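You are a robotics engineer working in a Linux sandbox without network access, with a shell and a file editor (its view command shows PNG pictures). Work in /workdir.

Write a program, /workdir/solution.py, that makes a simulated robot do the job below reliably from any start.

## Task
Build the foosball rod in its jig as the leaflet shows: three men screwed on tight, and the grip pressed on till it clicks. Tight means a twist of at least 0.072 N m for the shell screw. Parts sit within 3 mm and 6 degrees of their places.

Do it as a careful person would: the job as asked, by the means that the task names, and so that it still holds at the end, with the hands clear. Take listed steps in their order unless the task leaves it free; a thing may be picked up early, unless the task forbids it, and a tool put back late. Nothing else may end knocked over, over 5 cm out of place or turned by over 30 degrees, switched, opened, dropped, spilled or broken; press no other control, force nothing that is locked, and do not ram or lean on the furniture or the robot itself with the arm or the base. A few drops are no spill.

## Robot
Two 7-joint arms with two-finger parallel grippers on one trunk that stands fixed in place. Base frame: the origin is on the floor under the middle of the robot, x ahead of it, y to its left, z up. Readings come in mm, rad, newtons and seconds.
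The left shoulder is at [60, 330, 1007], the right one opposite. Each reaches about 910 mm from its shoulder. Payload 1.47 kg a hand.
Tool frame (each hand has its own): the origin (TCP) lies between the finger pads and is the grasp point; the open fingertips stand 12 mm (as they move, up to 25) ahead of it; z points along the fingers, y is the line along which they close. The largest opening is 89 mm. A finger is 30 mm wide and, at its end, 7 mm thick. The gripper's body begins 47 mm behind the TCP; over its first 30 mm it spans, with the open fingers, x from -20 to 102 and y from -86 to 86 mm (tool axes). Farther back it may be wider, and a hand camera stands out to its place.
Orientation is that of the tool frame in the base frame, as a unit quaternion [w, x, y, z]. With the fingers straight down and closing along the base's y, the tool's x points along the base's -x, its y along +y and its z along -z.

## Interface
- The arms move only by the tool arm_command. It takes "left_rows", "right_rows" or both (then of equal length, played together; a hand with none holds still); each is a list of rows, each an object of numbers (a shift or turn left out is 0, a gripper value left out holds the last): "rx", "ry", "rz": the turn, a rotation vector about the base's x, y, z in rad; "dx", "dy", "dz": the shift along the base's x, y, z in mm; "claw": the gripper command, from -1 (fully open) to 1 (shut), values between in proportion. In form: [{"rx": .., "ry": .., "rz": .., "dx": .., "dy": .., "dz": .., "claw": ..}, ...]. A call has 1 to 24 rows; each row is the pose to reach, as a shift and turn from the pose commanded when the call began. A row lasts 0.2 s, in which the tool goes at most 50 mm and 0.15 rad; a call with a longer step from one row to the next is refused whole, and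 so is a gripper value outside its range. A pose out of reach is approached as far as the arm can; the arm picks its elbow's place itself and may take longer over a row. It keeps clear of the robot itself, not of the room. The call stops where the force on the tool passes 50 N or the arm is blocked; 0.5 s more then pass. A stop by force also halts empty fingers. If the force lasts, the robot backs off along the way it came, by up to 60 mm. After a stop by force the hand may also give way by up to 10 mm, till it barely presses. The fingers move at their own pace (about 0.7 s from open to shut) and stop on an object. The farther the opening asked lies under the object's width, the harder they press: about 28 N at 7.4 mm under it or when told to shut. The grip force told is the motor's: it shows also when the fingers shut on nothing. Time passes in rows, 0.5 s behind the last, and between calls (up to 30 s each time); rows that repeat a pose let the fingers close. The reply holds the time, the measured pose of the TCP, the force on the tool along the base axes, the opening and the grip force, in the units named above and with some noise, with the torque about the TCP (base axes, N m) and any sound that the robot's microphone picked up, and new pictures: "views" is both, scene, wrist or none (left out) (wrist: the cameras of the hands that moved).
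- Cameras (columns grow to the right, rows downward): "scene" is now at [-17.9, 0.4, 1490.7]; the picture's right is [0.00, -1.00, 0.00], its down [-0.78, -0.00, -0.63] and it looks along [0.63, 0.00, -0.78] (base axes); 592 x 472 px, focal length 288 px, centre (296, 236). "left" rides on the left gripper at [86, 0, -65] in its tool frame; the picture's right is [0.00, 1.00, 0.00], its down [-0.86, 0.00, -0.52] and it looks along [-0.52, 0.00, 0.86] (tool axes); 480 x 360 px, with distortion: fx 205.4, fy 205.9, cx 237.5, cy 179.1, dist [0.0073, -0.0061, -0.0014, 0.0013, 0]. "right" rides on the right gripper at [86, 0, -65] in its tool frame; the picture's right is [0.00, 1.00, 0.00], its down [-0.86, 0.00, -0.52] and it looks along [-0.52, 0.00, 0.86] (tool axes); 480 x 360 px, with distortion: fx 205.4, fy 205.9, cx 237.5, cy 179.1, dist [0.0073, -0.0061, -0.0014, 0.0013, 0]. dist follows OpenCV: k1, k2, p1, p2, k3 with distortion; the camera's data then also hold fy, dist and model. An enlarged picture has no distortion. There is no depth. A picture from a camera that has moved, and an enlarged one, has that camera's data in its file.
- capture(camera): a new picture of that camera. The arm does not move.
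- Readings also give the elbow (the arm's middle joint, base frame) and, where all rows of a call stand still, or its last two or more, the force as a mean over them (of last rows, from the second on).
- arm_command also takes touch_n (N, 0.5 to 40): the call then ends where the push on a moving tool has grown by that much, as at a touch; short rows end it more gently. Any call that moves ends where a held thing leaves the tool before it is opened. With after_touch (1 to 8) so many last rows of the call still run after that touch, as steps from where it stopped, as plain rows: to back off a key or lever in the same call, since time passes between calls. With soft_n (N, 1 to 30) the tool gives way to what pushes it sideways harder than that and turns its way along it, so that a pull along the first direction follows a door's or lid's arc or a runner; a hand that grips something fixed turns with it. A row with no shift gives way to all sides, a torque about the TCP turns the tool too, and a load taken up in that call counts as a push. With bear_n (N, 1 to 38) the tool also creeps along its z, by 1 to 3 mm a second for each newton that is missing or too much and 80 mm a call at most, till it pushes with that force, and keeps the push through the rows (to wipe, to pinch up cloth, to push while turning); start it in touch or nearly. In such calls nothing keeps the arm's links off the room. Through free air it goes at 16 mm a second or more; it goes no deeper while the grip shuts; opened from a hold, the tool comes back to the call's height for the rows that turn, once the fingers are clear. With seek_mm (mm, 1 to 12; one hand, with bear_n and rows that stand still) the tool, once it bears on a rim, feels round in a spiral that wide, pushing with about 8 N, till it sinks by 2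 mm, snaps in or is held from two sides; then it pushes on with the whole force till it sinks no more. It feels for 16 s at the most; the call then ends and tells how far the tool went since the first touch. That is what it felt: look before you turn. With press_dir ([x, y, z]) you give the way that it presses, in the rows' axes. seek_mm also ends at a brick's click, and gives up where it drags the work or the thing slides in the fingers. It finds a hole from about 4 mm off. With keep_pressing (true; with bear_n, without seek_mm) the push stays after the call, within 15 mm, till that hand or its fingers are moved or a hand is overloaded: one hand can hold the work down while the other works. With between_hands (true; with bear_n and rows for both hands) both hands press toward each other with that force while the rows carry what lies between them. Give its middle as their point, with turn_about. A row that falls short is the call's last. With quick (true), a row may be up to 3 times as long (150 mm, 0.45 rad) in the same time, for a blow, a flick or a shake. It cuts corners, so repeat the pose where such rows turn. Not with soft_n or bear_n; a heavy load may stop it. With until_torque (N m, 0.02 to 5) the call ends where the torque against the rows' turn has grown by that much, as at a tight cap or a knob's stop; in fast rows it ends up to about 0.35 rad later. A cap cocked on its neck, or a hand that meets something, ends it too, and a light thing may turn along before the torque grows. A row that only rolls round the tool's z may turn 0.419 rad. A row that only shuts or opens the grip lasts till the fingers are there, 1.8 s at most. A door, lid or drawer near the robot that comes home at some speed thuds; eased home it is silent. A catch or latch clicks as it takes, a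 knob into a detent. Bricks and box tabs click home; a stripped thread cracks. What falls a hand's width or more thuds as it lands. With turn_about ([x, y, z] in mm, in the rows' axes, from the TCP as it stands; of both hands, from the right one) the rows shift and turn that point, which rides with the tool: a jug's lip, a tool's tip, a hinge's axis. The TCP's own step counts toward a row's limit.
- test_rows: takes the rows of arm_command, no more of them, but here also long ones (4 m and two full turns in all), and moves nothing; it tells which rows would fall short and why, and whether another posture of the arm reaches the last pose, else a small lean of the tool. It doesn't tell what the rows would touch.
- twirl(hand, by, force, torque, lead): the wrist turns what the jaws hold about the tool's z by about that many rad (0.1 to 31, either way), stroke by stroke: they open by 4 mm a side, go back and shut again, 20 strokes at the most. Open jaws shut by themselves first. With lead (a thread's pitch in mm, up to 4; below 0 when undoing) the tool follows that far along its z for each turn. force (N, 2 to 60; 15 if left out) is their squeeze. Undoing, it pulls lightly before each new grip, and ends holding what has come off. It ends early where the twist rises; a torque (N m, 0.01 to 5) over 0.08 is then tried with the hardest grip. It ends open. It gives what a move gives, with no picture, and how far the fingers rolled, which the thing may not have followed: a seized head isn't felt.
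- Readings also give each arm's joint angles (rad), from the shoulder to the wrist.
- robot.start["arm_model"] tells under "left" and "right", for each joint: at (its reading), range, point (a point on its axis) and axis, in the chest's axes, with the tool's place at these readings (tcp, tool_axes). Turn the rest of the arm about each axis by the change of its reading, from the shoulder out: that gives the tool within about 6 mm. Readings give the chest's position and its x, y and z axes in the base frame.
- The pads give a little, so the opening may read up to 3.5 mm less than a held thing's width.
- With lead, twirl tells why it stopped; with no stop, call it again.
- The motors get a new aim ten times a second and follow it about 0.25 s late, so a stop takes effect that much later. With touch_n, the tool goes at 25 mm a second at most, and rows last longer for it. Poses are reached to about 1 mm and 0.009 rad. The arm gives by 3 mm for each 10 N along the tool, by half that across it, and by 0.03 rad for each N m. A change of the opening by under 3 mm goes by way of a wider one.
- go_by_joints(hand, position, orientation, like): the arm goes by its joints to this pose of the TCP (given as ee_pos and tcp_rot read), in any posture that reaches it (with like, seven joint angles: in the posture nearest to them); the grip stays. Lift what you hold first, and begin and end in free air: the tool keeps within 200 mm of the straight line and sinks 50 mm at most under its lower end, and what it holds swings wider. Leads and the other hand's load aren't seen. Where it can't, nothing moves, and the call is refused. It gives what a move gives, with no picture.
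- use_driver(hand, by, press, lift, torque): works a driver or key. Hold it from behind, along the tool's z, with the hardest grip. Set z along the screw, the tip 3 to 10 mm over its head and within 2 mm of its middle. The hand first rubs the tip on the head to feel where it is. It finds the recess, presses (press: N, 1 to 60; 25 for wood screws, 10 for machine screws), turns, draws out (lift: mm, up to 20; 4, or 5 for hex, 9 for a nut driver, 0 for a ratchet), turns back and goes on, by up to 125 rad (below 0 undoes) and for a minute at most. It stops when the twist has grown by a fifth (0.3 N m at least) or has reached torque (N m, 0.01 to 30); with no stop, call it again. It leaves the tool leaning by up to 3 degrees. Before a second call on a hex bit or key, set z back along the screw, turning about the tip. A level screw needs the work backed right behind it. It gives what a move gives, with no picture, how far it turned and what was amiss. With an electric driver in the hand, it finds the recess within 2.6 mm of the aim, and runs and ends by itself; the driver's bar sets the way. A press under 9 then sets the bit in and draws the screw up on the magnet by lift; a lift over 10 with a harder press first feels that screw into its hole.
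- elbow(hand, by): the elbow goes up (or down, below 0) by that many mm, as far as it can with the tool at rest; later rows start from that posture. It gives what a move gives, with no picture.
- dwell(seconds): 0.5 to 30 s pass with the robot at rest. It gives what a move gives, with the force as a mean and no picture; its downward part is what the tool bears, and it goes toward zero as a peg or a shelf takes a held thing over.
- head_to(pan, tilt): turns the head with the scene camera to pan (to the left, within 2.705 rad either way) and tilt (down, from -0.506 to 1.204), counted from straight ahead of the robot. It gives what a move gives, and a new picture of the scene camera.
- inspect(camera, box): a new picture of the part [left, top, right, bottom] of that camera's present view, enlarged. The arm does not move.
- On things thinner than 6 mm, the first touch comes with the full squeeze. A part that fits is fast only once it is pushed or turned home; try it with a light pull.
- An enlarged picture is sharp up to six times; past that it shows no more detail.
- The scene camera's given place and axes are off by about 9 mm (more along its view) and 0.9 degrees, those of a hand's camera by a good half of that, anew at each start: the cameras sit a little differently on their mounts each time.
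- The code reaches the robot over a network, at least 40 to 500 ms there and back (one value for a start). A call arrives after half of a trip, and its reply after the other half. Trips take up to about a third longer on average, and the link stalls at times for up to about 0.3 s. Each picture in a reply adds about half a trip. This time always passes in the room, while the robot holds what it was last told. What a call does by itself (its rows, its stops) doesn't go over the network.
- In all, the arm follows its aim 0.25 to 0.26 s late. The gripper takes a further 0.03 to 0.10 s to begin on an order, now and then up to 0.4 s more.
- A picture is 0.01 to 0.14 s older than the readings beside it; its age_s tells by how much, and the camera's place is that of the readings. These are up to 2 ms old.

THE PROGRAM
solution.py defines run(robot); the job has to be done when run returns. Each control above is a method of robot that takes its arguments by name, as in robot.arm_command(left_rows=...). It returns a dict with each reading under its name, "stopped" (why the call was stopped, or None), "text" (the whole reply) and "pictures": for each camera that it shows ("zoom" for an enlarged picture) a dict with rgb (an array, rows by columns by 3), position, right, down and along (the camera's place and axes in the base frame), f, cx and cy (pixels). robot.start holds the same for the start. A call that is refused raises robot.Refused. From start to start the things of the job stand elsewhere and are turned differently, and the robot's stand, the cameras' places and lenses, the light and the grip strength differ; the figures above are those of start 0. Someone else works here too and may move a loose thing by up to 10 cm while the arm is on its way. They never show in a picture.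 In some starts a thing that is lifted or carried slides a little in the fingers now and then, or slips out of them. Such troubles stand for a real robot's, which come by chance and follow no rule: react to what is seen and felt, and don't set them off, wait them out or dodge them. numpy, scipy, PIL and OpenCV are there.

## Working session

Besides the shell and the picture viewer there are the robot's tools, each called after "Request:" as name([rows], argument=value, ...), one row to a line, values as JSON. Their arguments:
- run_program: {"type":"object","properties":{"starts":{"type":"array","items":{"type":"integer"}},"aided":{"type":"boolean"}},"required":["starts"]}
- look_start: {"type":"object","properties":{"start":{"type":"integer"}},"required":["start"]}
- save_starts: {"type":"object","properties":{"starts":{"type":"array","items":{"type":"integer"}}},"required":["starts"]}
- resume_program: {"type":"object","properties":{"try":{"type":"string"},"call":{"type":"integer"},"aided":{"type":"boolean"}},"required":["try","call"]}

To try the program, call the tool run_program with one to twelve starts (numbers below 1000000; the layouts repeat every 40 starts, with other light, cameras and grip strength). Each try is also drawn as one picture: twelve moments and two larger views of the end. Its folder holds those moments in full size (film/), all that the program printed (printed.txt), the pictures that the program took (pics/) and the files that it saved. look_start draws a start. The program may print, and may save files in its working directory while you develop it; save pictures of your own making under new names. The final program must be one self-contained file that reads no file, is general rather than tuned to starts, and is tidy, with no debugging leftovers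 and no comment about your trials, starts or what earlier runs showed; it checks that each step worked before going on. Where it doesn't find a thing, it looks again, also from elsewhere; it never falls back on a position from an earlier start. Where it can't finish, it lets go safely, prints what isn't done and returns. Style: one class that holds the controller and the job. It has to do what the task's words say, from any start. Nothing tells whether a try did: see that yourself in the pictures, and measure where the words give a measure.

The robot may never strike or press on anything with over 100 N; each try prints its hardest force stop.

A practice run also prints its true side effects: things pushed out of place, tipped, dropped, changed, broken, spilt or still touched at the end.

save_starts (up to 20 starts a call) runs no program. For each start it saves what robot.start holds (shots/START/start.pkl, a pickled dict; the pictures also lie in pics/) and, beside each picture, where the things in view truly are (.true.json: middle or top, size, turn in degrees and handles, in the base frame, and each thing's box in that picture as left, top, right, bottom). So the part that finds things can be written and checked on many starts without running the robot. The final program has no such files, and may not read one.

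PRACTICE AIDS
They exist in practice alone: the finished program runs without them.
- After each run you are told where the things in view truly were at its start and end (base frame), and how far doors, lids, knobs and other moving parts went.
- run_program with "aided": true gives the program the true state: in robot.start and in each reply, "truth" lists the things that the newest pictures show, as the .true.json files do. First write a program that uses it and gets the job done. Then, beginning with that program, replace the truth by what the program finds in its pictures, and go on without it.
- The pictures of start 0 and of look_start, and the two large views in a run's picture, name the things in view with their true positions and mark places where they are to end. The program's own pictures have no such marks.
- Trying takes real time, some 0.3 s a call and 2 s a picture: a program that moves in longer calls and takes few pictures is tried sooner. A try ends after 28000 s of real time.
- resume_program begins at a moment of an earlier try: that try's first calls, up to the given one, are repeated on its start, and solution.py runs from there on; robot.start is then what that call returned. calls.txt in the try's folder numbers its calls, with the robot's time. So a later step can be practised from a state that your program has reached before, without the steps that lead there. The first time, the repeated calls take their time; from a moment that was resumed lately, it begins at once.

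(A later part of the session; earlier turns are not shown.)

```bash
cd /workdir; cat dev/p2_models.py
```

```text
# ------------------------------------------------------- the jig and its parts
# The jig's frame: the origin is on the plate under the rod's axis, at the
# middle nest; x points from the men's feet to their heads, y to the rod's stop.

USUAL_HEIGHT = 760.0  # of the plate above the floor; only a first guess for the search
PLATE_THICK = 18.0
NESTS = (-190.0, 0.0, 190.0)
LABELS = np.array([(-87.0, y, 0.0) for y in NESTS])
LABEL_SIZE = (11.0, 26.0)
STOP_FACE = 451.4
SHELL_THICK = 12.4
HOLE = np.array([-19.0, 0.0, SHELL_THICK])
NEST_CORNER = np.array([23.0, 16.0, -SHELL_THICK])  # the corner of a back shell that enters its nest first
NEST_TILT = np.array([-0.11, 0.065, 0.0])
PECKS = [np.vstack([(0, 0), ring(*circle)]) for circle in ((0, 1), (1.3, 5), (1.3, 5, np.pi), (2.6, 10))]  # round the aim
ROD_LENGTH, ROD_RADIUS = 900.0, 8.0
ROD_ON_REST = np.array([121.0, 0.0, 2.0])
GRIP_LENGTH, GRIP_WIDTH, GRIP_DEPTH = 110.0, 31.0, 60.0
SCREW_LENGTH, HEAD_HEIGHT, HEAD_RADIUS, SHANK_RADIUS = 26.0, 4.0, 4.5, 2.5
TWIST = 0.13  # N m; well over the 0.072 that counts as tight
WIND_UP = 1.2  # N m for each rad that the hand gives while the screw stands still
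TABLE = ((-213.0, 330.0), (-625.0, 625.0))
FIXTURES = [  # x range, y range, top
    ((-94, 61), (-250, 250), 0.0),  # the plate
    ((-25, 25), (250, 470), 0.0),  # its arm
    ((-25, 25), (451, 470), 30.0),  # the stop
    ((111, 131), (-282, 282), -14.5),  # the rod's rest
    ((102, 140), (258, 282), 6.0),
    ((102, 140), (-282, -258), 6.0),
    ((-164, -134), (78, 202), -5.0),  # the screw holder
] + [((-36, 28), (y + a, y + b), 3.5) for y in NESTS for a, b in ((-23.5, -16.5), (16.5, 23.5))]
NAMES = {"back": "back shell", "front": "front shell", "rod": "rod", "screw": "screw", "grip": "grip",
         "driver": "screwdriver"}
ATTEMPTS, SWEEPS = 5, 6


def half_man(side):
    """The convex pieces of a shell: torso, head, legs and the black foot.

    The origin is on the rod's axis, x points to the head, z from back to front.
    """
    rim = []
    for inset, z in ((0.0, 0.0), (0.0, SHELL_THICK - 0.5), (0.5, SHELL_THICK)):
        for x, y, radius, quarter in ((18.0, 11.05, 5.0, 0), (-27.0, 13.05, 3.0, 1)):
            for angle in (quarter + np.linspace(0, 1, 4)) * np.pi / 2:
                a, b = x + (radius - inset) * np.cos(angle), y + (radius - inset) * np.sin(angle)
                rim += [(a, b, z), (a, -b, z)]
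    head = np.vstack([np.c_[ring(11.1 * np.cos(a), 24) + (32.4, 0), np.full(24, 10.5 * np.sin(a))]
                      for a in np.linspace(0, 1.4, 7)])
    legs = np.vstack([corners([-30], (-10.1, 10.1), (0, 5.3)), corners([-62], (-7.6, 7.6), (0, 5.3))])
    foot = corners((-77, -62), (-11, 11), (0, 6.5))
    return [part * (1, 1, side) for part in (np.array(rim), head, legs, foot)]


def make_model(parts, covers=(), marks=(), real=None, channel=redness, contrast=7.0, spacing=1.5, slack=0.4):
    """parts give the outline, covers only hide it, marks are light patches on the upper face."""
    return Record(parts=list(parts), covers=list(covers), marks=list(marks), channel=channel,
                  contrast=contrast, spacing=spacing, slack=slack,
                  real=real or (lambda points: np.ones(len(points), bool)))


def off_groove(points):
    return (np.abs(points[:, 0]) > 9.5) | (np.abs(points[:, 2]) > 9.5)


def filled(points, step=3.0):
    """A cloud that covers the surface of a convex body."""
    hull = ConvexHull(points)
    cloud = []
    for a, b, c in points[hull.simplices]:
        count = int(max(np.linalg.norm(b - a), np.linalg.norm(c - a), np.linalg.norm(c - b)) / step) + 1
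        i, j = np.nonzero(np.add.outer(np.arange(count + 1), np.arange(count + 1)) <= count)
        cloud.append(a + np.outer(i / count, b - a) + np.outer(j / count, c - a))
    cloud = np.vstack(cloud)
    return cloud[np.unique(np.round(cloud / step * 1.5), axis=0, return_index=True)[1]]


FRONT, BACK = half_man(1), half_man(-1)
STRIPE = np.array([(x, y, SHELL_THICK + 0.1) for x, y in ((0.9, -14.6), (8.1, -14.6), (8.1, 14.6), (0.9, 14.6))])
PEG = np.vstack([np.c_[ring(2.5, 8) + (16, 0), np.full(8, z)] for z in (0, 6)])
OCTAGON = GRIP_WIDTH / 2 / np.cos(np.pi / 8)
GRIP = lathe([(-55, OCTAGON - 2), (-53, OCTAGON), (53, OCTAGON), (55, OCTAGON - 2)], 8, np.pi / 8)
SCREW_HEAD = lathe([(22, HEAD_RADIUS), (24.7, HEAD_RADIUS), (26, 3.4)])
SCREW_SHANK = lathe([(0, 2.0), (0.6, SHANK_RADIUS), (22, SHANK_RADIUS)])
ROD = lathe([(-450, ROD_RADIUS), (450, ROD_RADIUS)], 12)
BUMPER = lathe([(415, 11.5), (440, 11.5)], 24)
DRIVER_TIP, HANDLE_WIDTH = np.array([103.0, 0.0, 0.0]), 33.0
BLADE_END = [(88, 3), (99, 2.5), (103, 0.6)]
DRIVER = [lathe([(-102, 6), (-100, 12), (-96, 15.5), (-90, 16.6), (-60, 16.6), (-42, 15.8), (-20, 12.6)], 24),
          lathe([(-20, 12.6), (-9, 13.8), (-4, 12.6), (-1, 9.5), (0, 5)], 24),
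          lathe([(0, 3), *BLADE_END], 12)]
BODIES = {"back": BACK + [PEG], "front": FRONT, "grip": [GRIP], "screw": [SCREW_HEAD, SCREW_SHANK],
          "rod": [ROD, BUMPER], "driver": DRIVER}
CLOUDS = {kind: np.vstack([filled(part, 6.0 if kind == "rod" else 3.0) for part in parts])
          for kind, parts in BODIES.items()}
FIXTURE_BODIES = [corners(x, y, (-PLATE_THICK, top)) for x, y, top in FIXTURES]
FIXTURE_CLOUD = np.vstack([filled(body, 5.0) for body in FIXTURE_BODIES])
LEAFLET = np.array([(x, y, z) for x, z in ((0, 0), (145, 0), (145, 268)) for y in (-213, 213)], float)
LEAFLET_CLOUD = filled(LEAFLET, 9.0)
MODELS = {
    "back": make_model(BACK[:3], [BACK[3], PEG], real=off_groove),
    "front": make_model(FRONT[:3], [FRONT[3]], [STRIPE], real=off_groove),
    "grip": make_model([GRIP]),
    "far screw": make_model([SCREW_HEAD, SCREW_SHANK], channel=whiteness, contrast=8.0, spacing=0.8),
    "screw": make_model([SCREW_HEAD, SCREW_SHANK], channel=colours_of, contrast=8.0, spacing=0.8),
    "shank": make_model([SCREW_SHANK], [SCREW_HEAD], channel=colours_of, contrast=8.0, spacing=0.8),
    "driver": make_model(DRIVER, channel=colours_of, contrast=6.0, slack=1.0),
    "blade": make_model([lathe([(55, 3), *BLADE_END], 16)], [lathe([(0, 3), (55, 3)], 16)],
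                        channel=colours_of, contrast=2.5, spacing=0.8),
    "bumper": make_model([BUMPER, lathe([(440, ROD_RADIUS), (449, ROD_RADIUS), (450, 7)], 24)],
                         [lathe([(300, ROD_RADIUS), (415, ROD_RADIUS)], 24)], channel=colours_of, contrast=6.0),
}
IN_HAND = {  # the model that shows how a thing sits in the fingers, how freely and how far it may have moved
    "screw": ("shank", (0.5, 0.6, 0.8, 0.001, 0.03, 0.03), 4),
    "driver": ("driver", (0.7, 0.8, 2.0, 0.001, 0.03, 0.015), 4),
    **{kind: (kind, (3, 0.3, 2, 0.005, 0.1, 0.005), 8) for kind in ("back", "front", "grip")},
}
STANDING = turn((0, -np.pi / 2, 0))
LYING = pose((0, 0, 0), turn((0, -0.09, 0)))
TIP_DOWN = pose((0, 0, 0), turn((0, 0.07, 0)))
DRIVER_IN_HAND = pose((-55.9, 0, 28.2), turn((0, np.pi + 0.27, 0)))
RESTING_HEIGHT = {"back": SHELL_THICK, "front": 0.0, "grip": GRIP_WIDTH / 2, "driver": 13.0}


def middle_of(thing):
    return apply(thing.pose, CLOUDS[thing.kind].mean(0))


def is_standing(place):
    return place[2, 0] > 0.9


# ------------------------------------------------------------------- the robot

HANDS = ("left", "right")
SIDE = {"left": 1.0, "right": -1.0}
CAMERAS = HANDS + ("scene",)
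SHOULDER = {hand: np.array([60.0, 330.0 * SIDE[hand], 1007.0]) for hand in HANDS}
PARKING = {hand: np.array([300.0, 560.0 * SIDE[hand], 1060.0]) for hand in HANDS}
FULL_OPENING = 89.0
SWING_SAG = 50.0
FINGER_MARGIN = np.array([[-1.0], [1.0]])
WRIST_BACK, WRIST_ASIDE, ARM_REACH = 247.0, 76.0, 637.0


def make_row(start, goal, opening=None):
    values = np.r_[goal[:3, 3] - start[:3, 3], turn_vector(goal[:3, :3] @ start[:3, :3].T)]
    row = dict(zip(("dx", "dy", "dz", "rx", "ry", "rz"), values.tolist()))
    if opening is not None:
        row["claw"] = float(1 - 2 * opening / FULL_OPENING)
    return row


def finger_reach(opening):
    """How far the fingertips stand ahead of the TCP."""
    return np.interp(opening, [0, 16, 32, 45, 60, 75, 89], [24.6, 25.3, 24.8, 23.7, 21.3, 17.5, 12.4])


def finger_boxes(opening):
    """Low and high corners of the boxes that hold the fingers, in the tool's frame."""
    tip, inner = finger_reach(opening), opening / 2
    boxes = []
    for width, thick, start, end in ((15, 7, 0, 38), (9, 13, 8, 38), (12, 24, 34, 75)):
        for side in (-1, 1):
            y = sorted((side * inner, side * (inner + thick)))
            boxes.append(((-width, y[0], tip - end), (width, y[1], tip - start)))
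    return np.array(boxes, float)


def hand_boxes(opening):
    body = [((-22, -60, -80), (22, 60, -40)), ((-45, -45, -260), (45, 45, -75)),
            ((20, -45, -110), (110, 45, -47))]
    return np.concatenate([finger_boxes(opening), body])


def box_corners(box):
    return corners(*np.transpose(box))


def box_clearance(boxes, points):
    """The least distance from the points to the boxes; below 0 where one is inside."""
    if not len(points):
        return 99.0
    beyond = np.maximum(boxes[:, None, 0] - points, points - boxes[:, None, 1])
    return float((np.linalg.norm(np.maximum(beyond, 0), axis=2) + np.minimum(beyond.max(2), 0)).min())


# ---------------------------------------------------------------- recognition

def find_label(view, frame, window, step):
    """The pixel at the middle of the FOOT label that lies near the frame's origin, or None."""
    half = np.array(LABEL_SIZE) / 2
    size, rim = np.round(2 * half[::-1] / step).astype(int), int(round(1.5 / step))
    pattern = np.zeros(size + 2 * rim, np.float32)
    pattern[rim:-rim, rim:-rim] = 1
    matches = []
    for height in np.arange(-(window // 8), window // 8 + 1) * 6:
        grid = plan_grid(shifted(frame, UP * height), half + window + 3, step)
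        colours, seen = plan_picture([view], grid)
        white = cv2.morphologyEx(colours.min(2), cv2.MORPH_CLOSE, np.ones((rim * 3 // 4 * 2 + 1,) * 2, np.uint8))
        _, score, _, (column, row) = cv2.minMaxLoc(cv2.matchTemplate(white, pattern, cv2.TM_CCOEFF_NORMED))
        if seen[row:row + pattern.shape[0], column:column + pattern.shape[1]].all():
            matches.append((score, grid[0, 0], white, column + rim, row + rim))
    if not matches or max(match[0] for match in matches) < 0.65:
        return None
    _, origin, white, column, row = max(matches, key=lambda match: match[0])

    def edge(profile, guess):
        """Where the profile falls fastest near the guess."""
        fall = -np.gradient(cv2.GaussianBlur(profile[None], (0, 0), 1.0)[0])
        low = max(guess - rim + 1, 1)
        k = low + int(np.argmax(fall[low:min(guess + rim - 1, len(fall) - 1)]))
        return step * (k + np.clip(peak_offset(*fall[k - 1:k + 2]), -1, 1))

    # The label's near edge is not used: the plate's bright rim runs beside it.
    x = edge(white[row + rim // 2:row + size[0] - rim // 2].mean(0), column + size[1]) - half[0]
    along = white[:, column + rim:column + size[1] - rim].mean(1)
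    first, last = edge(-along, row), edge(along, row + size[0])
    if abs(last - first - LABEL_SIZE[1]) > 1.0 + 1.5 / pixels_per_mm(view, frame[:3, 3]):
        return None
    return project(view, origin + frame[:3, :3] @ (x, (first + last) / 2, 0))


def turned_patterns(pattern, count, span=2 * np.pi):
    """A square pattern turned about its middle, with each turn's angle."""
    middle = (pattern.shape[0] - 1) / 2
    for angle in (np.arange(count) - count // 2) * span / count:
        matrix = cv2.getRotationMatrix2D((middle, middle), -np.degrees(angle), 1.0)
        yield angle, cv2.warpAffine(pattern, matrix, pattern.shape)


def best_matches(image, pattern, count, span=2 * np.pi):
    """For each pixel the best score of the turned pattern there, and that turn."""
    best, angles = np.full(image.shape, -np.inf, np.float32), np.zeros(image.shape)
    for angle, turned in turned_patterns(pattern, count, span):
        score = cv2.filter2D(image, -1, turned, borderType=cv2.BORDER_CONSTANT)
        angles[score > best] = angle
        best = np.maximum(best, score)
    return best, angles


def footprint(parts, radius, step, margin, holes=()):
    """A pattern that sums to 1 on the parts' plan and counts a margin round it against it."""
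    size = int(radius / step)
    mask = np.zeros((2 * size + 1, 2 * size + 1), np.uint8)
    for value, bodies in ((1, parts), (0, holes)):
        for body in bodies:
            hull = cv2.convexHull(np.round((body[:, :2] / step + size) * 16).astype(np.int32))
            cv2.fillConvexPoly(mask, hull, value, shift=4)
    around = cv2.dilate(mask, np.ones((3, 3), np.uint8), iterations=round(margin / step)) - mask
    return (mask / mask.sum() - 0.5 * around / around.sum()).astype(np.float32)


def find_jig(view, height):
    """A first pose of the jig, from its wooden outline in the scene picture."""
    step = 4.0
    grid = plan_grid(flat((650, 0, height), 0), (500, 900), step)
    colours, _ = plan_picture([view], grid)
    red, green, blue = np.moveaxis(colours, 2, 0)
    wood = ((green > 1.25 * blue) & (red > green) & (red < 1.7 * green) & (green > 50)).astype(np.float32)
    pattern = footprint([corners(x, y, [0]) for x, y, _ in FIXTURES[:2]], 500, step, 16)
    score, angles = best_matches(wood, pattern, 41, 1.2)
    best = np.unravel_index(np.argmax(score), score.shape)
    return flat(grid[best], angles[best]) if score[best] > 0.45 else None


def has_stripe(views, place):
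    points = apply(place, corners((3, 4.5, 6), np.linspace(-10, 10, 6), [SHELL_THICK]))
    beside = apply(place, corners((-9, -6), np.linspace(-10, 10, 6), [SHELL_THICK]))
    stripe, seen = plan_picture(views, points[None])
    face, face_seen = plan_picture(views, beside[None])
    if not (seen.any() and face_seen.any()):
        return False
    return bool(np.median(stripe[seen][:, 1]) > 1.2 * np.median(face[face_seen][:, 1]) + 15
                and np.median(redness(stripe)[seen]) < 0.5 * np.median(redness(face)[face_seen]))


def find_red_parts(views, frame, half, support):
    """The shells and grips that lie round a frame's origin; support gives the height under a point."""
    step = 2.0
    grid = plan_grid(shifted(frame, UP * 8), half, step)
    colours, _ = plan_picture(views, grid)
    red = np.clip((redness(colours) - 15) / 25, 0, 1) * (colours[..., 1] - colours[..., 2] < 0.22 * colours[..., 0])
    red = red.astype(np.float32)
    guesses = []
    for shape, parts in (("shell", BACK[:3]), ("grip", [GRIP])):
        score, angles = best_matches(red, footprint(parts, 76, step, 8), 36)
        peaks = (score > 0.5) & (score == cv2.dilate(score, np.ones((9, 9), np.uint8)))
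        guesses += [(score[i], shape, grid[i], angles[i] + yaw_of(frame)) for i in zip(*np.nonzero(peaks))]
    found = []
    for _, shape, point, yaw in sorted(guesses, key=lambda guess: -guess[0])[:40]:
        body = apply(flat(point, yaw), (-5, 0, 0))
        if any(thing.share > 0.8 and thing.tree.query(body)[0] < 14 for thing in found):
            continue
        showing = [view for view in views if in_picture(view, project(view, point), -20)]
        for kind in ("grip",) if shape == "grip" else ("back", "front"):
            z = support(point) + RESTING_HEIGHT[kind]
            middle = z + (SHELL_THICK / 2 - RESTING_HEIGHT[kind]) * (shape == "shell")
            start = at_height(showing[0], project(showing[0], point), middle) if showing else point
            place, share = fit_outline(showing, MODELS[kind], flat((*start[:2], z), yaw),
                                       (10, 10, 0.1, 0.001, 0.001, 0.2), (7, 4, 2, 1))
            if share > 0.5 and (kind == "grip" or has_stripe(showing, flat(
                    (*place[:2, 3], support(point)), yaw_of(place))) == (kind == "front")):
                found.append(Record(kind=kind, pose=place, share=share, tree=cKDTree(apply(place, CLOUDS[kind]))))
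    things = []
    for thing in sorted(found, key=lambda thing: -thing.share):
        core = apply(thing.pose, [(x, 0, 0) for x in (-40, -20, 0, 20)])
        if all(np.sum(other.tree.query(core)[0] < 16) < 2 for other in things):
            things.append(thing)
    return [Record(kind=thing.kind, pose=thing.pose, share=thing.share, done=False) for thing in things]


def bore_contrast(view, end):
    """How much darker a grip's end is within than at its rim: near 0 on the closed end, 0.2 or more on the bore."""
    red = cv2.GaussianBlur(np.log(view.rgb[..., 0] + 10.0), (0, 0), 1.5)
    rim, core = (sample(red, project(view, apply(end, lathe([(0, radius) for radius in radii], 24)))[None])
                 for radii in ((10.8, 12), (2, 4, 6)))
    return np.median(rim) - np.percentile(core, 20)


def bodies_of(kind, place):
    return [apply(place, body) for body in BODIES[kind]]


def fit_screw(view, blob, floor):
    """The pose of a standing or lying screw that covers a patch of pixels best, and how well."""
    pixels = np.argwhere(blob)[:, ::-1]
    points = at_height(view, pixels, floor + 3)
    axis = np.linalg.svd(points - points.mean(0), full_matrices=False)[2][0]
    guesses = [(pose(at_height(view, pixels.mean(0), floor + 16) - UP * 16, STANDING),
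                (0.01, 1.5, 1.5, 0.001, 0.001, 0.001), 0.08)]
    for way in (axis, -axis):
        lying = flat(points.mean(0) - 14.5 * way - UP * 0.5, np.arctan2(way[1], way[0])) @ LYING
        guesses.append((lying, (2, 2, 0.01, 0.001, 0.001, 0.15), 0.0))
    fits = []
    for guess, freedom, bonus in guesses:
        place, _ = fit_outline([view], MODELS["far screw"], guess, freedom, (1.5, 1))
        cover = silhouette(view, bodies_of("screw", place)) > 0
        fits.append((place, np.sum(cover & blob) / np.sum(cover | blob) + bonus))
    return max(fits, key=lambda fit: fit[1])


def find_screws(views, frame, half, support, known):
    """The screws round a frame's origin, the likeliest first; known are the bodies of other things."""
    found = []
    for view in views:
        scale = pixels_per_mm(view, at_height(view, np.array(view.rgb.shape[1::-1]) / 2, frame[2, 3]))
        white = cv2.GaussianBlur(whiteness(view.rgb), (0, 0), 0.5 * scale)
        wide, narrow = (cv2.getStructuringElement(cv2.MORPH_ELLIPSE, (round(radius * scale) * 2 + 1,) * 2)
                        for radius in (7, 2))
        relief = cv2.morphologyEx(cv2.morphologyEx(white, cv2.MORPH_CLOSE, narrow), cv2.MORPH_TOPHAT, wide)
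        bright = (relief > np.maximum(22, 0.5 * cv2.dilate(relief, narrow))).astype(np.uint8)
        bright[silhouette(view, view.hidden + known) > 0] = 0
        _, labels, stats, middles = cv2.connectedComponentsWithStats(bright)
        areas = stats[:, cv2.CC_STAT_AREA] / scale ** 2
        for label in np.nonzero((areas > 30) & (areas < 320))[0]:
            point, blob = at_height(view, middles[label], frame[2, 3] + 10), labels == label
            if np.any(np.abs(apply(inverse(frame), point)[:2]) > half):
                continue
            mask = blob.astype(np.uint8)
            around = cv2.dilate(mask, wide) > cv2.dilate(mask, narrow)
            red, _, blue = view.rgb[blob].mean(0)
            if red < 1.6 * blue and np.percentile(white[around], 80) < np.median(white[blob]) - 25:
                place, share = fit_screw(view, blob, support(point))
                if share > 0.45:
                    found.append(Record(kind="screw", pose=place, share=share, done=False))
    screws = []
    for screw in sorted(found, key=lambda screw: -screw.share):
        if all(np.linalg.norm(middle_of(screw) - middle_of(other)) > 9 for other in screws):
            screws.append(screw)
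    return screws


def off_table(views, grid, size):
    """Where a patch of at least this many cells lacks the table's tint."""
    colours, seen = plan_picture(views, grid)
    tint = np.log((colours[..., 2] + 8) / (colours[..., 0] + 8))
    odd = seen & (tint < 0.4 * np.percentile(tint[seen], 70))
    return cv2.morphologyEx(odd.astype(np.uint8), cv2.MORPH_OPEN, np.ones((size, size), np.uint8)) > 0


def find_leaflet(views, table):
    """The pose of the leaflet's stand behind the rod's rest, from its lower edge, or None."""
    grid = plan_grid(table @ pose((246, 0, 0)), (84, 450), 3.0)
    paper = off_table(views, grid, 7)
    rows = max(np.split(np.arange(len(paper)), np.nonzero(paper.sum(1) < 8)[0]), key=len)[1:]
    if len(rows) < 100:
        return None
    edge = apply(inverse(table), grid[rows, paper[rows].argmax(1)])
    inner = edge[len(edge) // 5:-len(edge) // 5]
    slope, offset = np.polyfit(inner[:, 1], inner[:, 0], 1)
    along = edge[edge[:, 0] < offset + slope * edge[:, 1] + 12, 1]
    half = LEAFLET[:, 1].max() / np.hypot(1, slope)
    y = along.max() - half if slope > 0 else along.min() + half
    return table @ flat((offset + slope * y, y, 0), -np.arctan(slope))


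def find_drivers(views, frame, half, support):
    """The screwdriver, told by its handle's orange ends and dark middle; a list of one or none."""
    step, turns = 3.0, 72
    grid = plan_grid(shifted(frame, UP * 20), half, step)
    colours, seen = plan_picture(views, grid)
    red, green, blue = np.moveaxis(colours, 2, 0)
    orange = (red > 1.55 * green) & (red > 2 * blue) & (green - blue > 0.12 * red)
    dark = off_table(views, grid, 1) & (colours.max(2) < np.median(colours.max(2)[seen])) & (red < 1.7 * blue)
    ends, middle = ([corners(x, (-y, y), [0]) for x, y in spans]
                    for spans in ([((-49, -35), 13), ((27, 49), 12)], [((-31, 22), 14)]))
    scores = np.array([[cv2.filter2D(mask.astype(np.float32), -1, turned)
                        for _, turned in turned_patterns(footprint(parts, 63, step, 9), turns)]
                       for mask, parts in ((orange, ends), (dark, middle))])
    score = np.sqrt(np.maximum(scores, 0).prod(0))
    index, row, column = np.unravel_index(np.argmax(score), score.shape)
    point, yaw = grid[row, column], 2 * np.pi * index / turns + yaw_of(frame)
    fits = [fit_outline(views, MODELS["driver"],
                        flat((*point[:2], support(point) + RESTING_HEIGHT["driver"]), way) @ pose((51, 0, 0)) @ TIP_DOWN,
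                        (8, 8, 0.1, 0.001, 0.001, 0.1), (8, 4, 2, 1)) for way in (yaw, yaw + np.pi)]
    place, share = max(fits, key=lambda fit: fit[1])
    return [Record(kind="driver", pose=place, share=share, done=False)] if score.max() > 0.25 and share > 0.5 else []


def find_clutter(views, table, known):
    """Points of whatever else lies on the table."""
    height = 32.0
    grid = plan_grid(table @ pose((*np.mean(TABLE, 1), height / 2)), np.ptp(TABLE, axis=1) / 2 - 12, 3.0)
    margin = corners((-5, 5), (-5, 5), [0])
    grown = [(body[:, None] + margin).reshape(-1, 3) for body in known]
    points = grid[off_table([Record(**{**vars(view), "hidden": grown}) for view in views], grid, 4)]
    return np.vstack([points + UP * z for z in (-height / 4, height / 8, height / 2)])
```

```bash
cd /workdir; cat dev/p3_core.py
```

```text
def reach_margin(hand, tool, wrist_flipped=False):
    """How much farther the arm could stretch at this pose of the tool."""
    toward = tool[:3, 3] - WRIST_BACK * tool[:3, 2] - SHOULDER[hand]
    aside = unit(toward - (toward @ tool[:3, 2]) * tool[:3, 2])
    return ARM_REACH - np.linalg.norm(toward + WRIST_ASIDE * (aside if wrist_flipped else -aside))


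def raised(hand, tool, lift):
    """The pose lifted, and drawn in where the arm would be too short for that."""
    higher = shifted(tool, UP * lift)
    short = min(reach_margin(hand, tool), 25) - reach_margin(hand, higher)
    return shifted(higher, 1.5 * max(short, 0) * unit((SHOULDER[hand] - tool[:3, 3]) * (1, 1, 0)))


def bearing(hand, tool):
    """The direction from the shoulder to the wrist."""
    x, y, _ = tool[:3, 3] - WRIST_BACK * tool[:3, 2] - SHOULDER[hand]
    return np.arctan2(y, x)


def wrist_twist(hand, tool):
    return wrap(heading_and_lean(tool)[0] - bearing(hand, tool))


def within_reach(hand, tool):
    """The arm gets there with the last joint off its stops and the wrist still bent."""
    toward = unit(tool[:3, 3] - WRIST_BACK * tool[:3, 2] - SHOULDER[hand])
    margin = reach_margin(hand, tool)
    return (6 < margin < ARM_REACH - 170 and abs(wrist_twist(hand, tool)) < 2.65
            and np.arcsin(toward @ tool[:3, 2]) < np.interp(margin, (0, 100, 300), (0.85, 0.5, 0.15)))


def grasp_options(thing, square):
    """Ways to grip a resting thing: cost, tool pose and the width between the fingers.

    Square ones hold it as it has to be held to be fitted or used.
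    """
    yaw, floor = yaw_of(thing.pose), apply(thing.pose, CLOUDS[thing.kind])[:, 2].min()
    headings, rolls, pitches = (yaw, yaw + np.pi), (0, 0.1, -0.1), np.linspace(-0.6, 0.6, 9)
    depth, least, lift, asides = 12.0, 3.5, 1.5, [0]
    if thing.kind == "screw":
        spots, rolls, depth, least, lift = [(0, (24, 0, 0), 2 * HEAD_RADIUS)], [0], 6.0, 4.0, 1.0
        if is_standing(thing.pose):
            headings = np.arange(24) * np.pi / 12
        elif square:  # with the fingers' lower corner, so that the hand can stand it up
            headings, pitches, least, lift, asides = [yaw + np.pi], (0.9, 1.0), 2.0, 0.5, [12]
        else:
            pitches, least, lift, asides = (0, 0.4, -0.4), 1.0, 0.7, (0, 12, -12)
            spots.append((1.0, (SCREW_LENGTH / 2, 0, 0), SCREW_LENGTH))
    elif thing.kind == "driver":
        spots, rolls = [(0, (-58, 0, 0), HANDLE_WIDTH)], np.linspace(-0.45, 0.45, 7)
        if square:
            headings, pitches = [yaw + np.pi], [-0.2]
    elif thing.kind == "grip":
        spots = [(abs(x + 15) / 40, (x, 0, 0), GRIP_WIDTH) for x in (-15, 0, -30, 15, 30)[:3 if square else 5]]
        rolls = np.linspace(-0.48, 0.48, 9)
        if square:
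            headings, pitches = [yaw + np.pi], np.linspace(-0.3, 0.3, 7)
    else:
        top, least = SHELL_THICK * (thing.kind == "front"), 1.0
        spots = [(abs(x + 5) / 40, (x, 0, top), 32.0) for x in (-5, -15, 5, -25)]
        spots += [(2.0, (39, 0, top), 22.0), (2.0, (-56, 0, top), 23.0)]
        if square:
            headings, rolls, pitches = [yaw], [0], (0, 0.12, -0.12)
            spots = [(0, (-26, 0, top), 32.0)]
            if thing.kind == "back":
                spots, lift = [(abs(x + 2) / 40, (x, 0, top), 32.0) for x in (-2, -14)], 4.8
    for (cost, point, width), heading, pitch, roll, aside in product(spots, headings, pitches, rolls, asides):
        rotation = tool_axes(heading + (width == SCREW_LENGTH) * np.pi / 2) @ turn((roll, 0, 0)) @ turn((0, pitch, 0))
        tool = pose(apply(thing.pose, point) + rotation @ (aside, 0, depth - finger_reach(width)), rotation)
        tips = corners((-15, 15), np.array([-1, 1]) * (width / 2 + 11), [finger_reach(width)])
        back = max(floor + lift - apply(tool, tips)[:, 2].min(), 0) / -rotation[2, 2]
        if depth - back >= least:
            yield cost + 3 * abs(pitch) + 5 * abs(roll) + abs(aside) / 12, tool @ pose((0, 0, -back)), width


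def held_as(thing, tool):
    """The thing's pose in the tool's frame, once the pads have turned its sides square to them."""
    in_hand = inverse(tool) @ thing.pose
    if abs(in_hand[1, 0]) < 0.9:
        x, y = unit(in_hand[:3, 0] * (1, 0, 1)), (0, np.copysign(1, in_hand[1, 1]), 0)
        in_hand[:3, :3] = np.c_[x, y, np.cross(x, y)]
    return in_hand


def driving_pose(in_hand, tip, azimuth):
    """The tool's pose that holds the screwdriver upright on a point, the fingers pointing to azimuth."""
    x, y, _ = STANDING.T @ in_hand[2, :3]
    rotation = turn(UP * (azimuth - np.arctan2(y, x))) @ STANDING.T
    return pose(tip - rotation @ DRIVER_TIP, rotation) @ inverse(in_hand)


def outward(hand, point):
    return np.arctan2(*(point - SHOULDER[hand])[1::-1])


def azimuth_of(tool):
    return np.arctan2(tool[1, 2], tool[0, 2])


def driving_span(hand, head):
    """How far the hand can circle round a screw to either side."""
    return max((span for span in np.arange(0.5, 1.12, 0.05) if reach_margin(
        hand, driving_pose(DRIVER_IN_HAND, head + UP * 10, outward(hand, head) + span), True) > 8), default=0.0)


def cheapest(plans):
    return min(filter(None, plans), key=lambda plan: plan.cost, default=None)


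class Trouble(Exception):
    """A step has not worked."""


class OutOfReach(Trouble):
    """An arm has fallen short of a pose."""


class RodBuilder:
    """The controller and the job."""

    def __init__(self, robot):
        self.robot = robot
        self.readings = dict(robot.start)
        self.cameras = dict(robot.start["pictures"])
        self.mounts = {}
        for hand in HANDS:
            view = make_view(self.cameras[hand])
            self.mounts[hand] = inverse(self.tool(hand)) @ pose(view.position, view.axes)
        self.mount_error = {camera: np.zeros(6) for camera in CAMERAS}
        self.sightings = []
        self.jig = None
        self.things = []
        self.clutter = np.zeros((0, 3))
        self.held = {hand: None for hand in HANDS}
        self.failed_grasps = []
        self.driver_home = None
        self.heard = ""

    # ---------------------------------------------------------------- readings

    def call(self, control, **arguments):
        reply = getattr(self.robot, control)(**arguments)
        self.readings.update(reply)
        self.heard += reply.get("heard", "")
        return reply

    def tool(self, hand):
        w, x, y, z = self.readings[hand + "_tcp_rot"]
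        return pose(self.readings[hand + "_ee_pos"], Rotation.from_quat([x, y, z, w]).as_matrix())

    def opening(self, hand):
        return self.readings[hand + "_gripper_width"]

    def force(self, hand):
        return np.array(self.readings[hand + "_contact_force"])

    def in_jig(self, point):
        return apply(inverse(self.jig), point)

    # ------------------------------------------------------------------ motion

    def path(self, hand, goal):
        """The poses on the way to a goal, by share of the way, and the turn that it takes."""
        start = self.tool(hand)
        (heading, lean), (end_heading, end_lean) = heading_and_lean(start), heading_and_lean(goal)
        twist = SIDE[hand] * self.readings[hand + "_joint angles"][6]
        twist += wrap(wrist_twist(hand, start) - twist)
        change = wrap(end_heading - heading)
        if abs(change) > 0.5:
            change = wrist_twist(hand, goal) - twist + bearing(hand, goal) - bearing(hand, start)

        def at(share):
            return pose(start[:3, 3] + share * (goal[:3, 3] - start[:3, 3]),
                        tool_axes(heading + share * change, lean + share * (end_lean - lean)))

        return at, np.hypot(change, 1.3 * np.linalg.norm(end_lean - lean))

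    def move(self, goals, step=40.0, hold=0, opening=None, **options):
        """Moves the hands together in straight lines; gives why they stopped early, or None."""
        paths = {hand: self.path(hand, goal) for hand, goal in goals.items()}
        count = max(max(angle / 0.13, np.linalg.norm(at(1)[:3, 3] - at(0)[:3, 3]) / step)
                    for at, angle in paths.values())
        shares = np.r_[np.linspace(0, 1, int(count) + 2), np.ones(hold)]
        for first in range(0, len(shares) - 1, 22):
            rows = {hand + "_rows": [make_row(at(shares[first]), at(share), opening)
                                     for share in shares[first + 1:first + 23]]
                    for hand, (at, _) in paths.items()}
            stopped = self.call("arm_command", **rows, **options)["stopped"]
            if stopped:
                return stopped
        return None

    def go(self, goals, **options):
        """A move through free air, which has to arrive."""
        for _ in range(3):
            stopped = self.move(goals, **options)
            self.check_load()
            if stopped and "force" in stopped:
                raise Trouble("a hand met something on its way")
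            if all(gap(self.tool(hand), goal) < 5 for hand, goal in goals.items()):
                return
        raise OutOfReach("a pose is out of reach")

    def swing_to(self, hand, goal, wrist_bend=None):
        """Goes by the joints, which also brings the elbow back up."""
        margins, margin = (0, 160, 330, 450), reach_margin(hand, goal)
        shoulder, elbow = (np.interp(margin, margins, angles)
                           for angles in ((1.1, 0.43, -0.06, -0.5), (0.7, 1.89, 2.56, 2.9)))
        like = [-SIDE[hand] * bearing(hand, goal), shoulder, 0, elbow, 0,
                wrist_bend or np.pi - shoulder - elbow, SIDE[hand] * wrist_twist(hand, goal)]
        x, y, z, w = Rotation.from_matrix(goal[:3, :3]).as_quat().tolist()
        try:
            self.call("go_by_joints", hand=hand, position=goal[:3, 3].tolist(), orientation=[w, x, y, z],
                      like=[float(angle) for angle in like])
        except self.robot.Refused:
            pass
        self.check_load()
        if gap(self.tool(hand), goal) > 10:
            self.go({hand: goal})

    def follow(self, hand, poses, **options):
        """Passes through poses that lie no more than a row apart."""
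        start = self.tool(hand)
        return self.call("arm_command", **{hand + "_rows": [make_row(start, at) for at in poses]}, **options)["stopped"]

    def above(self, hand, tool, level):
        """The pose lifted until all that the hand carries is over a level."""
        return raised(hand, tool, max(level - self.lowest(hand, tool), 0.0))

    def rise(self, hand, level):
        goal = self.above(hand, self.tool(hand), level)
        if gap(goal, self.tool(hand)) > 3:
            self.go({hand: goal}, step=30)

    def dip(self, hand, goal):
        """How much lower the hand's load hangs on the way to a goal than at both ends."""
        at, _ = self.path(hand, goal)
        hangs = np.array([at(share)[2, 3] - self.lowest(hand, at(share)) for share in np.linspace(0, 1, 9)])
        return np.max(hangs - np.linspace(hangs[0], hangs[-1], 9))

    def travel(self, hand, goal, opening=None, alone=True):
        """Up, across over whatever stands in between, and down to the goal."""
        other = HANDS[hand == "left"]
        if alone:
            self.park(other)
        level = self.top_between(self.tool(hand)[:3, 3], goal[:3, 3]) + 12
        if self.held[hand] or gap(self.tool(hand), goal) < 110:
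            try:
                self.rise(hand, level + self.dip(hand, goal))
                self.go({hand: self.above(hand, goal, level + self.dip(hand, goal))}, opening=opening, hold=1)
                if gap(self.tool(hand), goal) > 3:
                    self.go({hand: goal}, step=15, hold=1)
                return
            except OutOfReach:
                pass
        self.rise(hand, level + SWING_SAG)
        self.swing_to(hand, self.above(hand, goal, level + SWING_SAG))
        self.go({hand: goal}, step=25, opening=opening, hold=1)

    def park(self, *hands):
        for hand in hands:
            goal = pose(PARKING[hand], tool_axes(SIDE[hand] * np.pi / 2))
            if gap(self.tool(hand), goal) > 20:
                self.rise(hand, self.top_between(self.tool(hand)[:3, 3], PARKING[hand]) + 12 + SWING_SAG)
                self.swing_to(hand, goal)

    def lowest(self, hand, tool):
        points = np.vstack([box_corners(box) for box in finger_boxes(30.0)[:2]])
        if self.held[hand]:
            points = np.vstack([points, apply(self.held[hand].in_hand, CLOUDS[self.held[hand].kind])])
        return apply(tool, points)[:, 2].min()

    def top_between(self, start, end):
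        if self.jig is None:
            return -np.inf
        points = self.obstacles()
        way = (end - start)[:2]
        share = np.clip((points[:, :2] - start[:2]) @ way / max(way @ way, 1e-9), 0, 1)
        near = np.linalg.norm(points[:, :2] - start[:2] - np.outer(share, way), axis=1) < 110
        near &= points[:, 2] < self.jig[2, 3] + 60
        return points[near, 2].max(initial=self.jig[2, 3] + 15)

    def obstacles(self, but=None):
        held = [but, *self.held.values()]
        return np.vstack([apply(self.jig, FIXTURE_CLOUD), self.clutter] + [
            apply(thing.pose, CLOUDS[thing.kind]) for thing in self.things
            if not any(thing is other for other in held)])

    def check_load(self):
        for hand, thing in self.held.items():
            if thing and self.opening(hand) < thing.gripped_width - 3.5:
                self.held[hand] = None
                raise Trouble(f"the {NAMES[thing.kind]} slipped out of the {hand} hand")

    # ----------------------------------------------------------------- looking

    def aim(self, camera):
        """The camera's view as it stands now, without taking a picture."""
        picture = dict(self.cameras[camera])
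        if camera in HANDS:
            place = self.tool(camera) @ self.mounts[camera]
            picture.update(zip(("right", "down", "along", "position"), place[:3].T))
        return make_view(picture, self.mount_error[camera])

    def enlarge(self, camera, middle, zoom):
        size = np.array(self.cameras[camera]["rgb"].shape[1::-1])
        half = size / 2 / np.clip(zoom, 1, 6)
        middle = np.clip(middle, half, size - half)
        box = np.clip(np.round([*(middle - half), *(middle + half)]), 0, [*size, *size])
        picture = self.call("inspect", camera=camera, box=box.tolist())["pictures"]["zoom"]
        view = make_view(picture, self.mount_error[camera])
        if camera in HANDS:
            view.hidden = [apply(self.tool(camera), box_corners(box + FINGER_MARGIN))
                           for box in finger_boxes(self.opening(camera))]
        return view

    def look(self, camera, points):
        """An enlarged picture that holds these points."""
        view = self.aim(camera)
        size = np.array(view.rgb.shape[1::-1])
        pixels = np.clip(project(view, points), 0, size)
        low, high = pixels.min(0), pixels.max(0)
        return self.enlarge(camera, (low + high) / 2, (size / np.maximum(high - low, 1)).min())

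    # ------------------------------------------------------------- calibration

    def sight_label(self, camera, index, window):
        frame = self.jig @ pose(LABELS[index])
        half = np.array(LABEL_SIZE) / 2 + window
        if not in_picture(self.aim(camera), project(self.aim(camera), frame[:3, 3]), 20):
            return False
        view = self.look(camera, apply(frame, corners(*np.c_[-half, half], [0])))
        pixel = find_label(view, frame, window, 0.4 if camera == "scene" else 0.15)
        if pixel is not None:
            self.sightings.append((camera, {**view.picture, "rgb": None}, index, pixel))
            self.adjust()
        return pixel is not None

    def adjust(self):
        """Fits the jig's pose and the cameras' mounting errors to all sightings of its labels."""
        spread = np.array([5.0, 5.0, 5.0, 0.008, 0.008, 0.008])

        def misses(values):
            jig, errors = flat(values[:3], values[3]), dict(zip(CAMERAS, values[4:].reshape(3, 6)))
            result = [errors[camera] / spread / (1.5 if camera == "scene" else 1) for camera in CAMERAS]
            result.append([(values[2] - USUAL_HEIGHT) / 15, values[3]])
            for camera, picture, index, pixel in self.sightings:
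                view, label = make_view(picture, errors[camera]), apply(jig, LABELS[index])
                miss = (project(view, label) - pixel) / 0.6
                result.append(miss / (1 + (miss / 4) ** 2) ** 0.25)
            return np.concatenate(result)

        first = np.r_[self.jig[:3, 3], yaw_of(self.jig), np.ravel([self.mount_error[c] for c in CAMERAS])]
        values = least_squares(misses, first, x_scale=np.r_[3, 3, 3, 0.006, np.tile(spread, 3)]).x
        self.jig = flat(values[:3], values[3])
        self.mount_error = dict(zip(CAMERAS, values[4:].reshape(3, 6)))

    def turn_head(self, pan, tilt):
        self.cameras["scene"] = self.call("head_to", pan=pan, tilt=tilt)["pictures"]["scene"]

    def locate_jig(self):
        for pan, tilt in ((0.0, 0.85), (0.4, 0.85), (-0.4, 0.85), (0.0, 0.6)):
            self.turn_head(pan, tilt)
            self.jig, self.sightings = find_jig(self.aim("scene"), USUAL_HEIGHT), []
            if self.jig is not None and sum(self.sight_label("scene", i, 45) for i in (1, 0, 2)) >= 2:
                return
        self.jig = None
        raise Trouble("the jig is not to be seen")

    def calibrate(self, hand):
        """Looks at two of the jig's labels from all round, to learn how the hand's camera sits."""
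        pair = (1, 1 + int(SIDE[hand]))
        middle = apply(self.jig, LABELS[list(pair)].mean(0))
        heading, count = outward(hand, middle), 0
        for index, (twist, lean, distance) in enumerate((
                (2.3, 0, 240), (0.8, 0.35, 170), (-0.8, -0.35, 260), (-2.3, 0, 170),
                (-1.5, 0.3, 220), (0, 0, 170), (1.5, -0.3, 220))):
            rotation = tool_axes(heading - SIDE[hand] * twist, turn(UP * heading)[:, 0] * lean)
            tool = pose(middle - rotation @ apply(self.mounts[hand], (0, 0, distance)), rotation)
            if within_reach(hand, tool):
                self.travel(hand, tool)
                self.call("dwell", seconds=0.5)
                for label in pair:
                    count += self.sight_label(hand, label, np.interp(count, (0, 2, 5), (40, 32, 8)))
            if count >= 8:
                return
        raise Trouble(f"the {hand} camera does not find the jig's labels")

    def table_views(self):
        """The whole table in enlarged pictures of the scene camera."""
        view = self.aim("scene")
        pixels = project(view, apply(self.jig, corners(*TABLE, [-PLATE_THICK])))
        size = np.array(view.rgb.shape[1::-1])
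        low, high = np.clip(pixels.min(0) - 4, 0, size), np.clip(pixels.max(0) + 4, 0, size)
        zoom = min(size[1] / (high[1] - low[1]), 4.5)
        width = size[0] / zoom
        count = int(np.ceil((high[0] - low[0] - 12) / (width - 12)))
        return [self.enlarge("scene", (column, (low[1] + high[1]) / 2), zoom)
                for column in np.linspace(low[0] + width / 2, high[0] - width / 2, count)]
```

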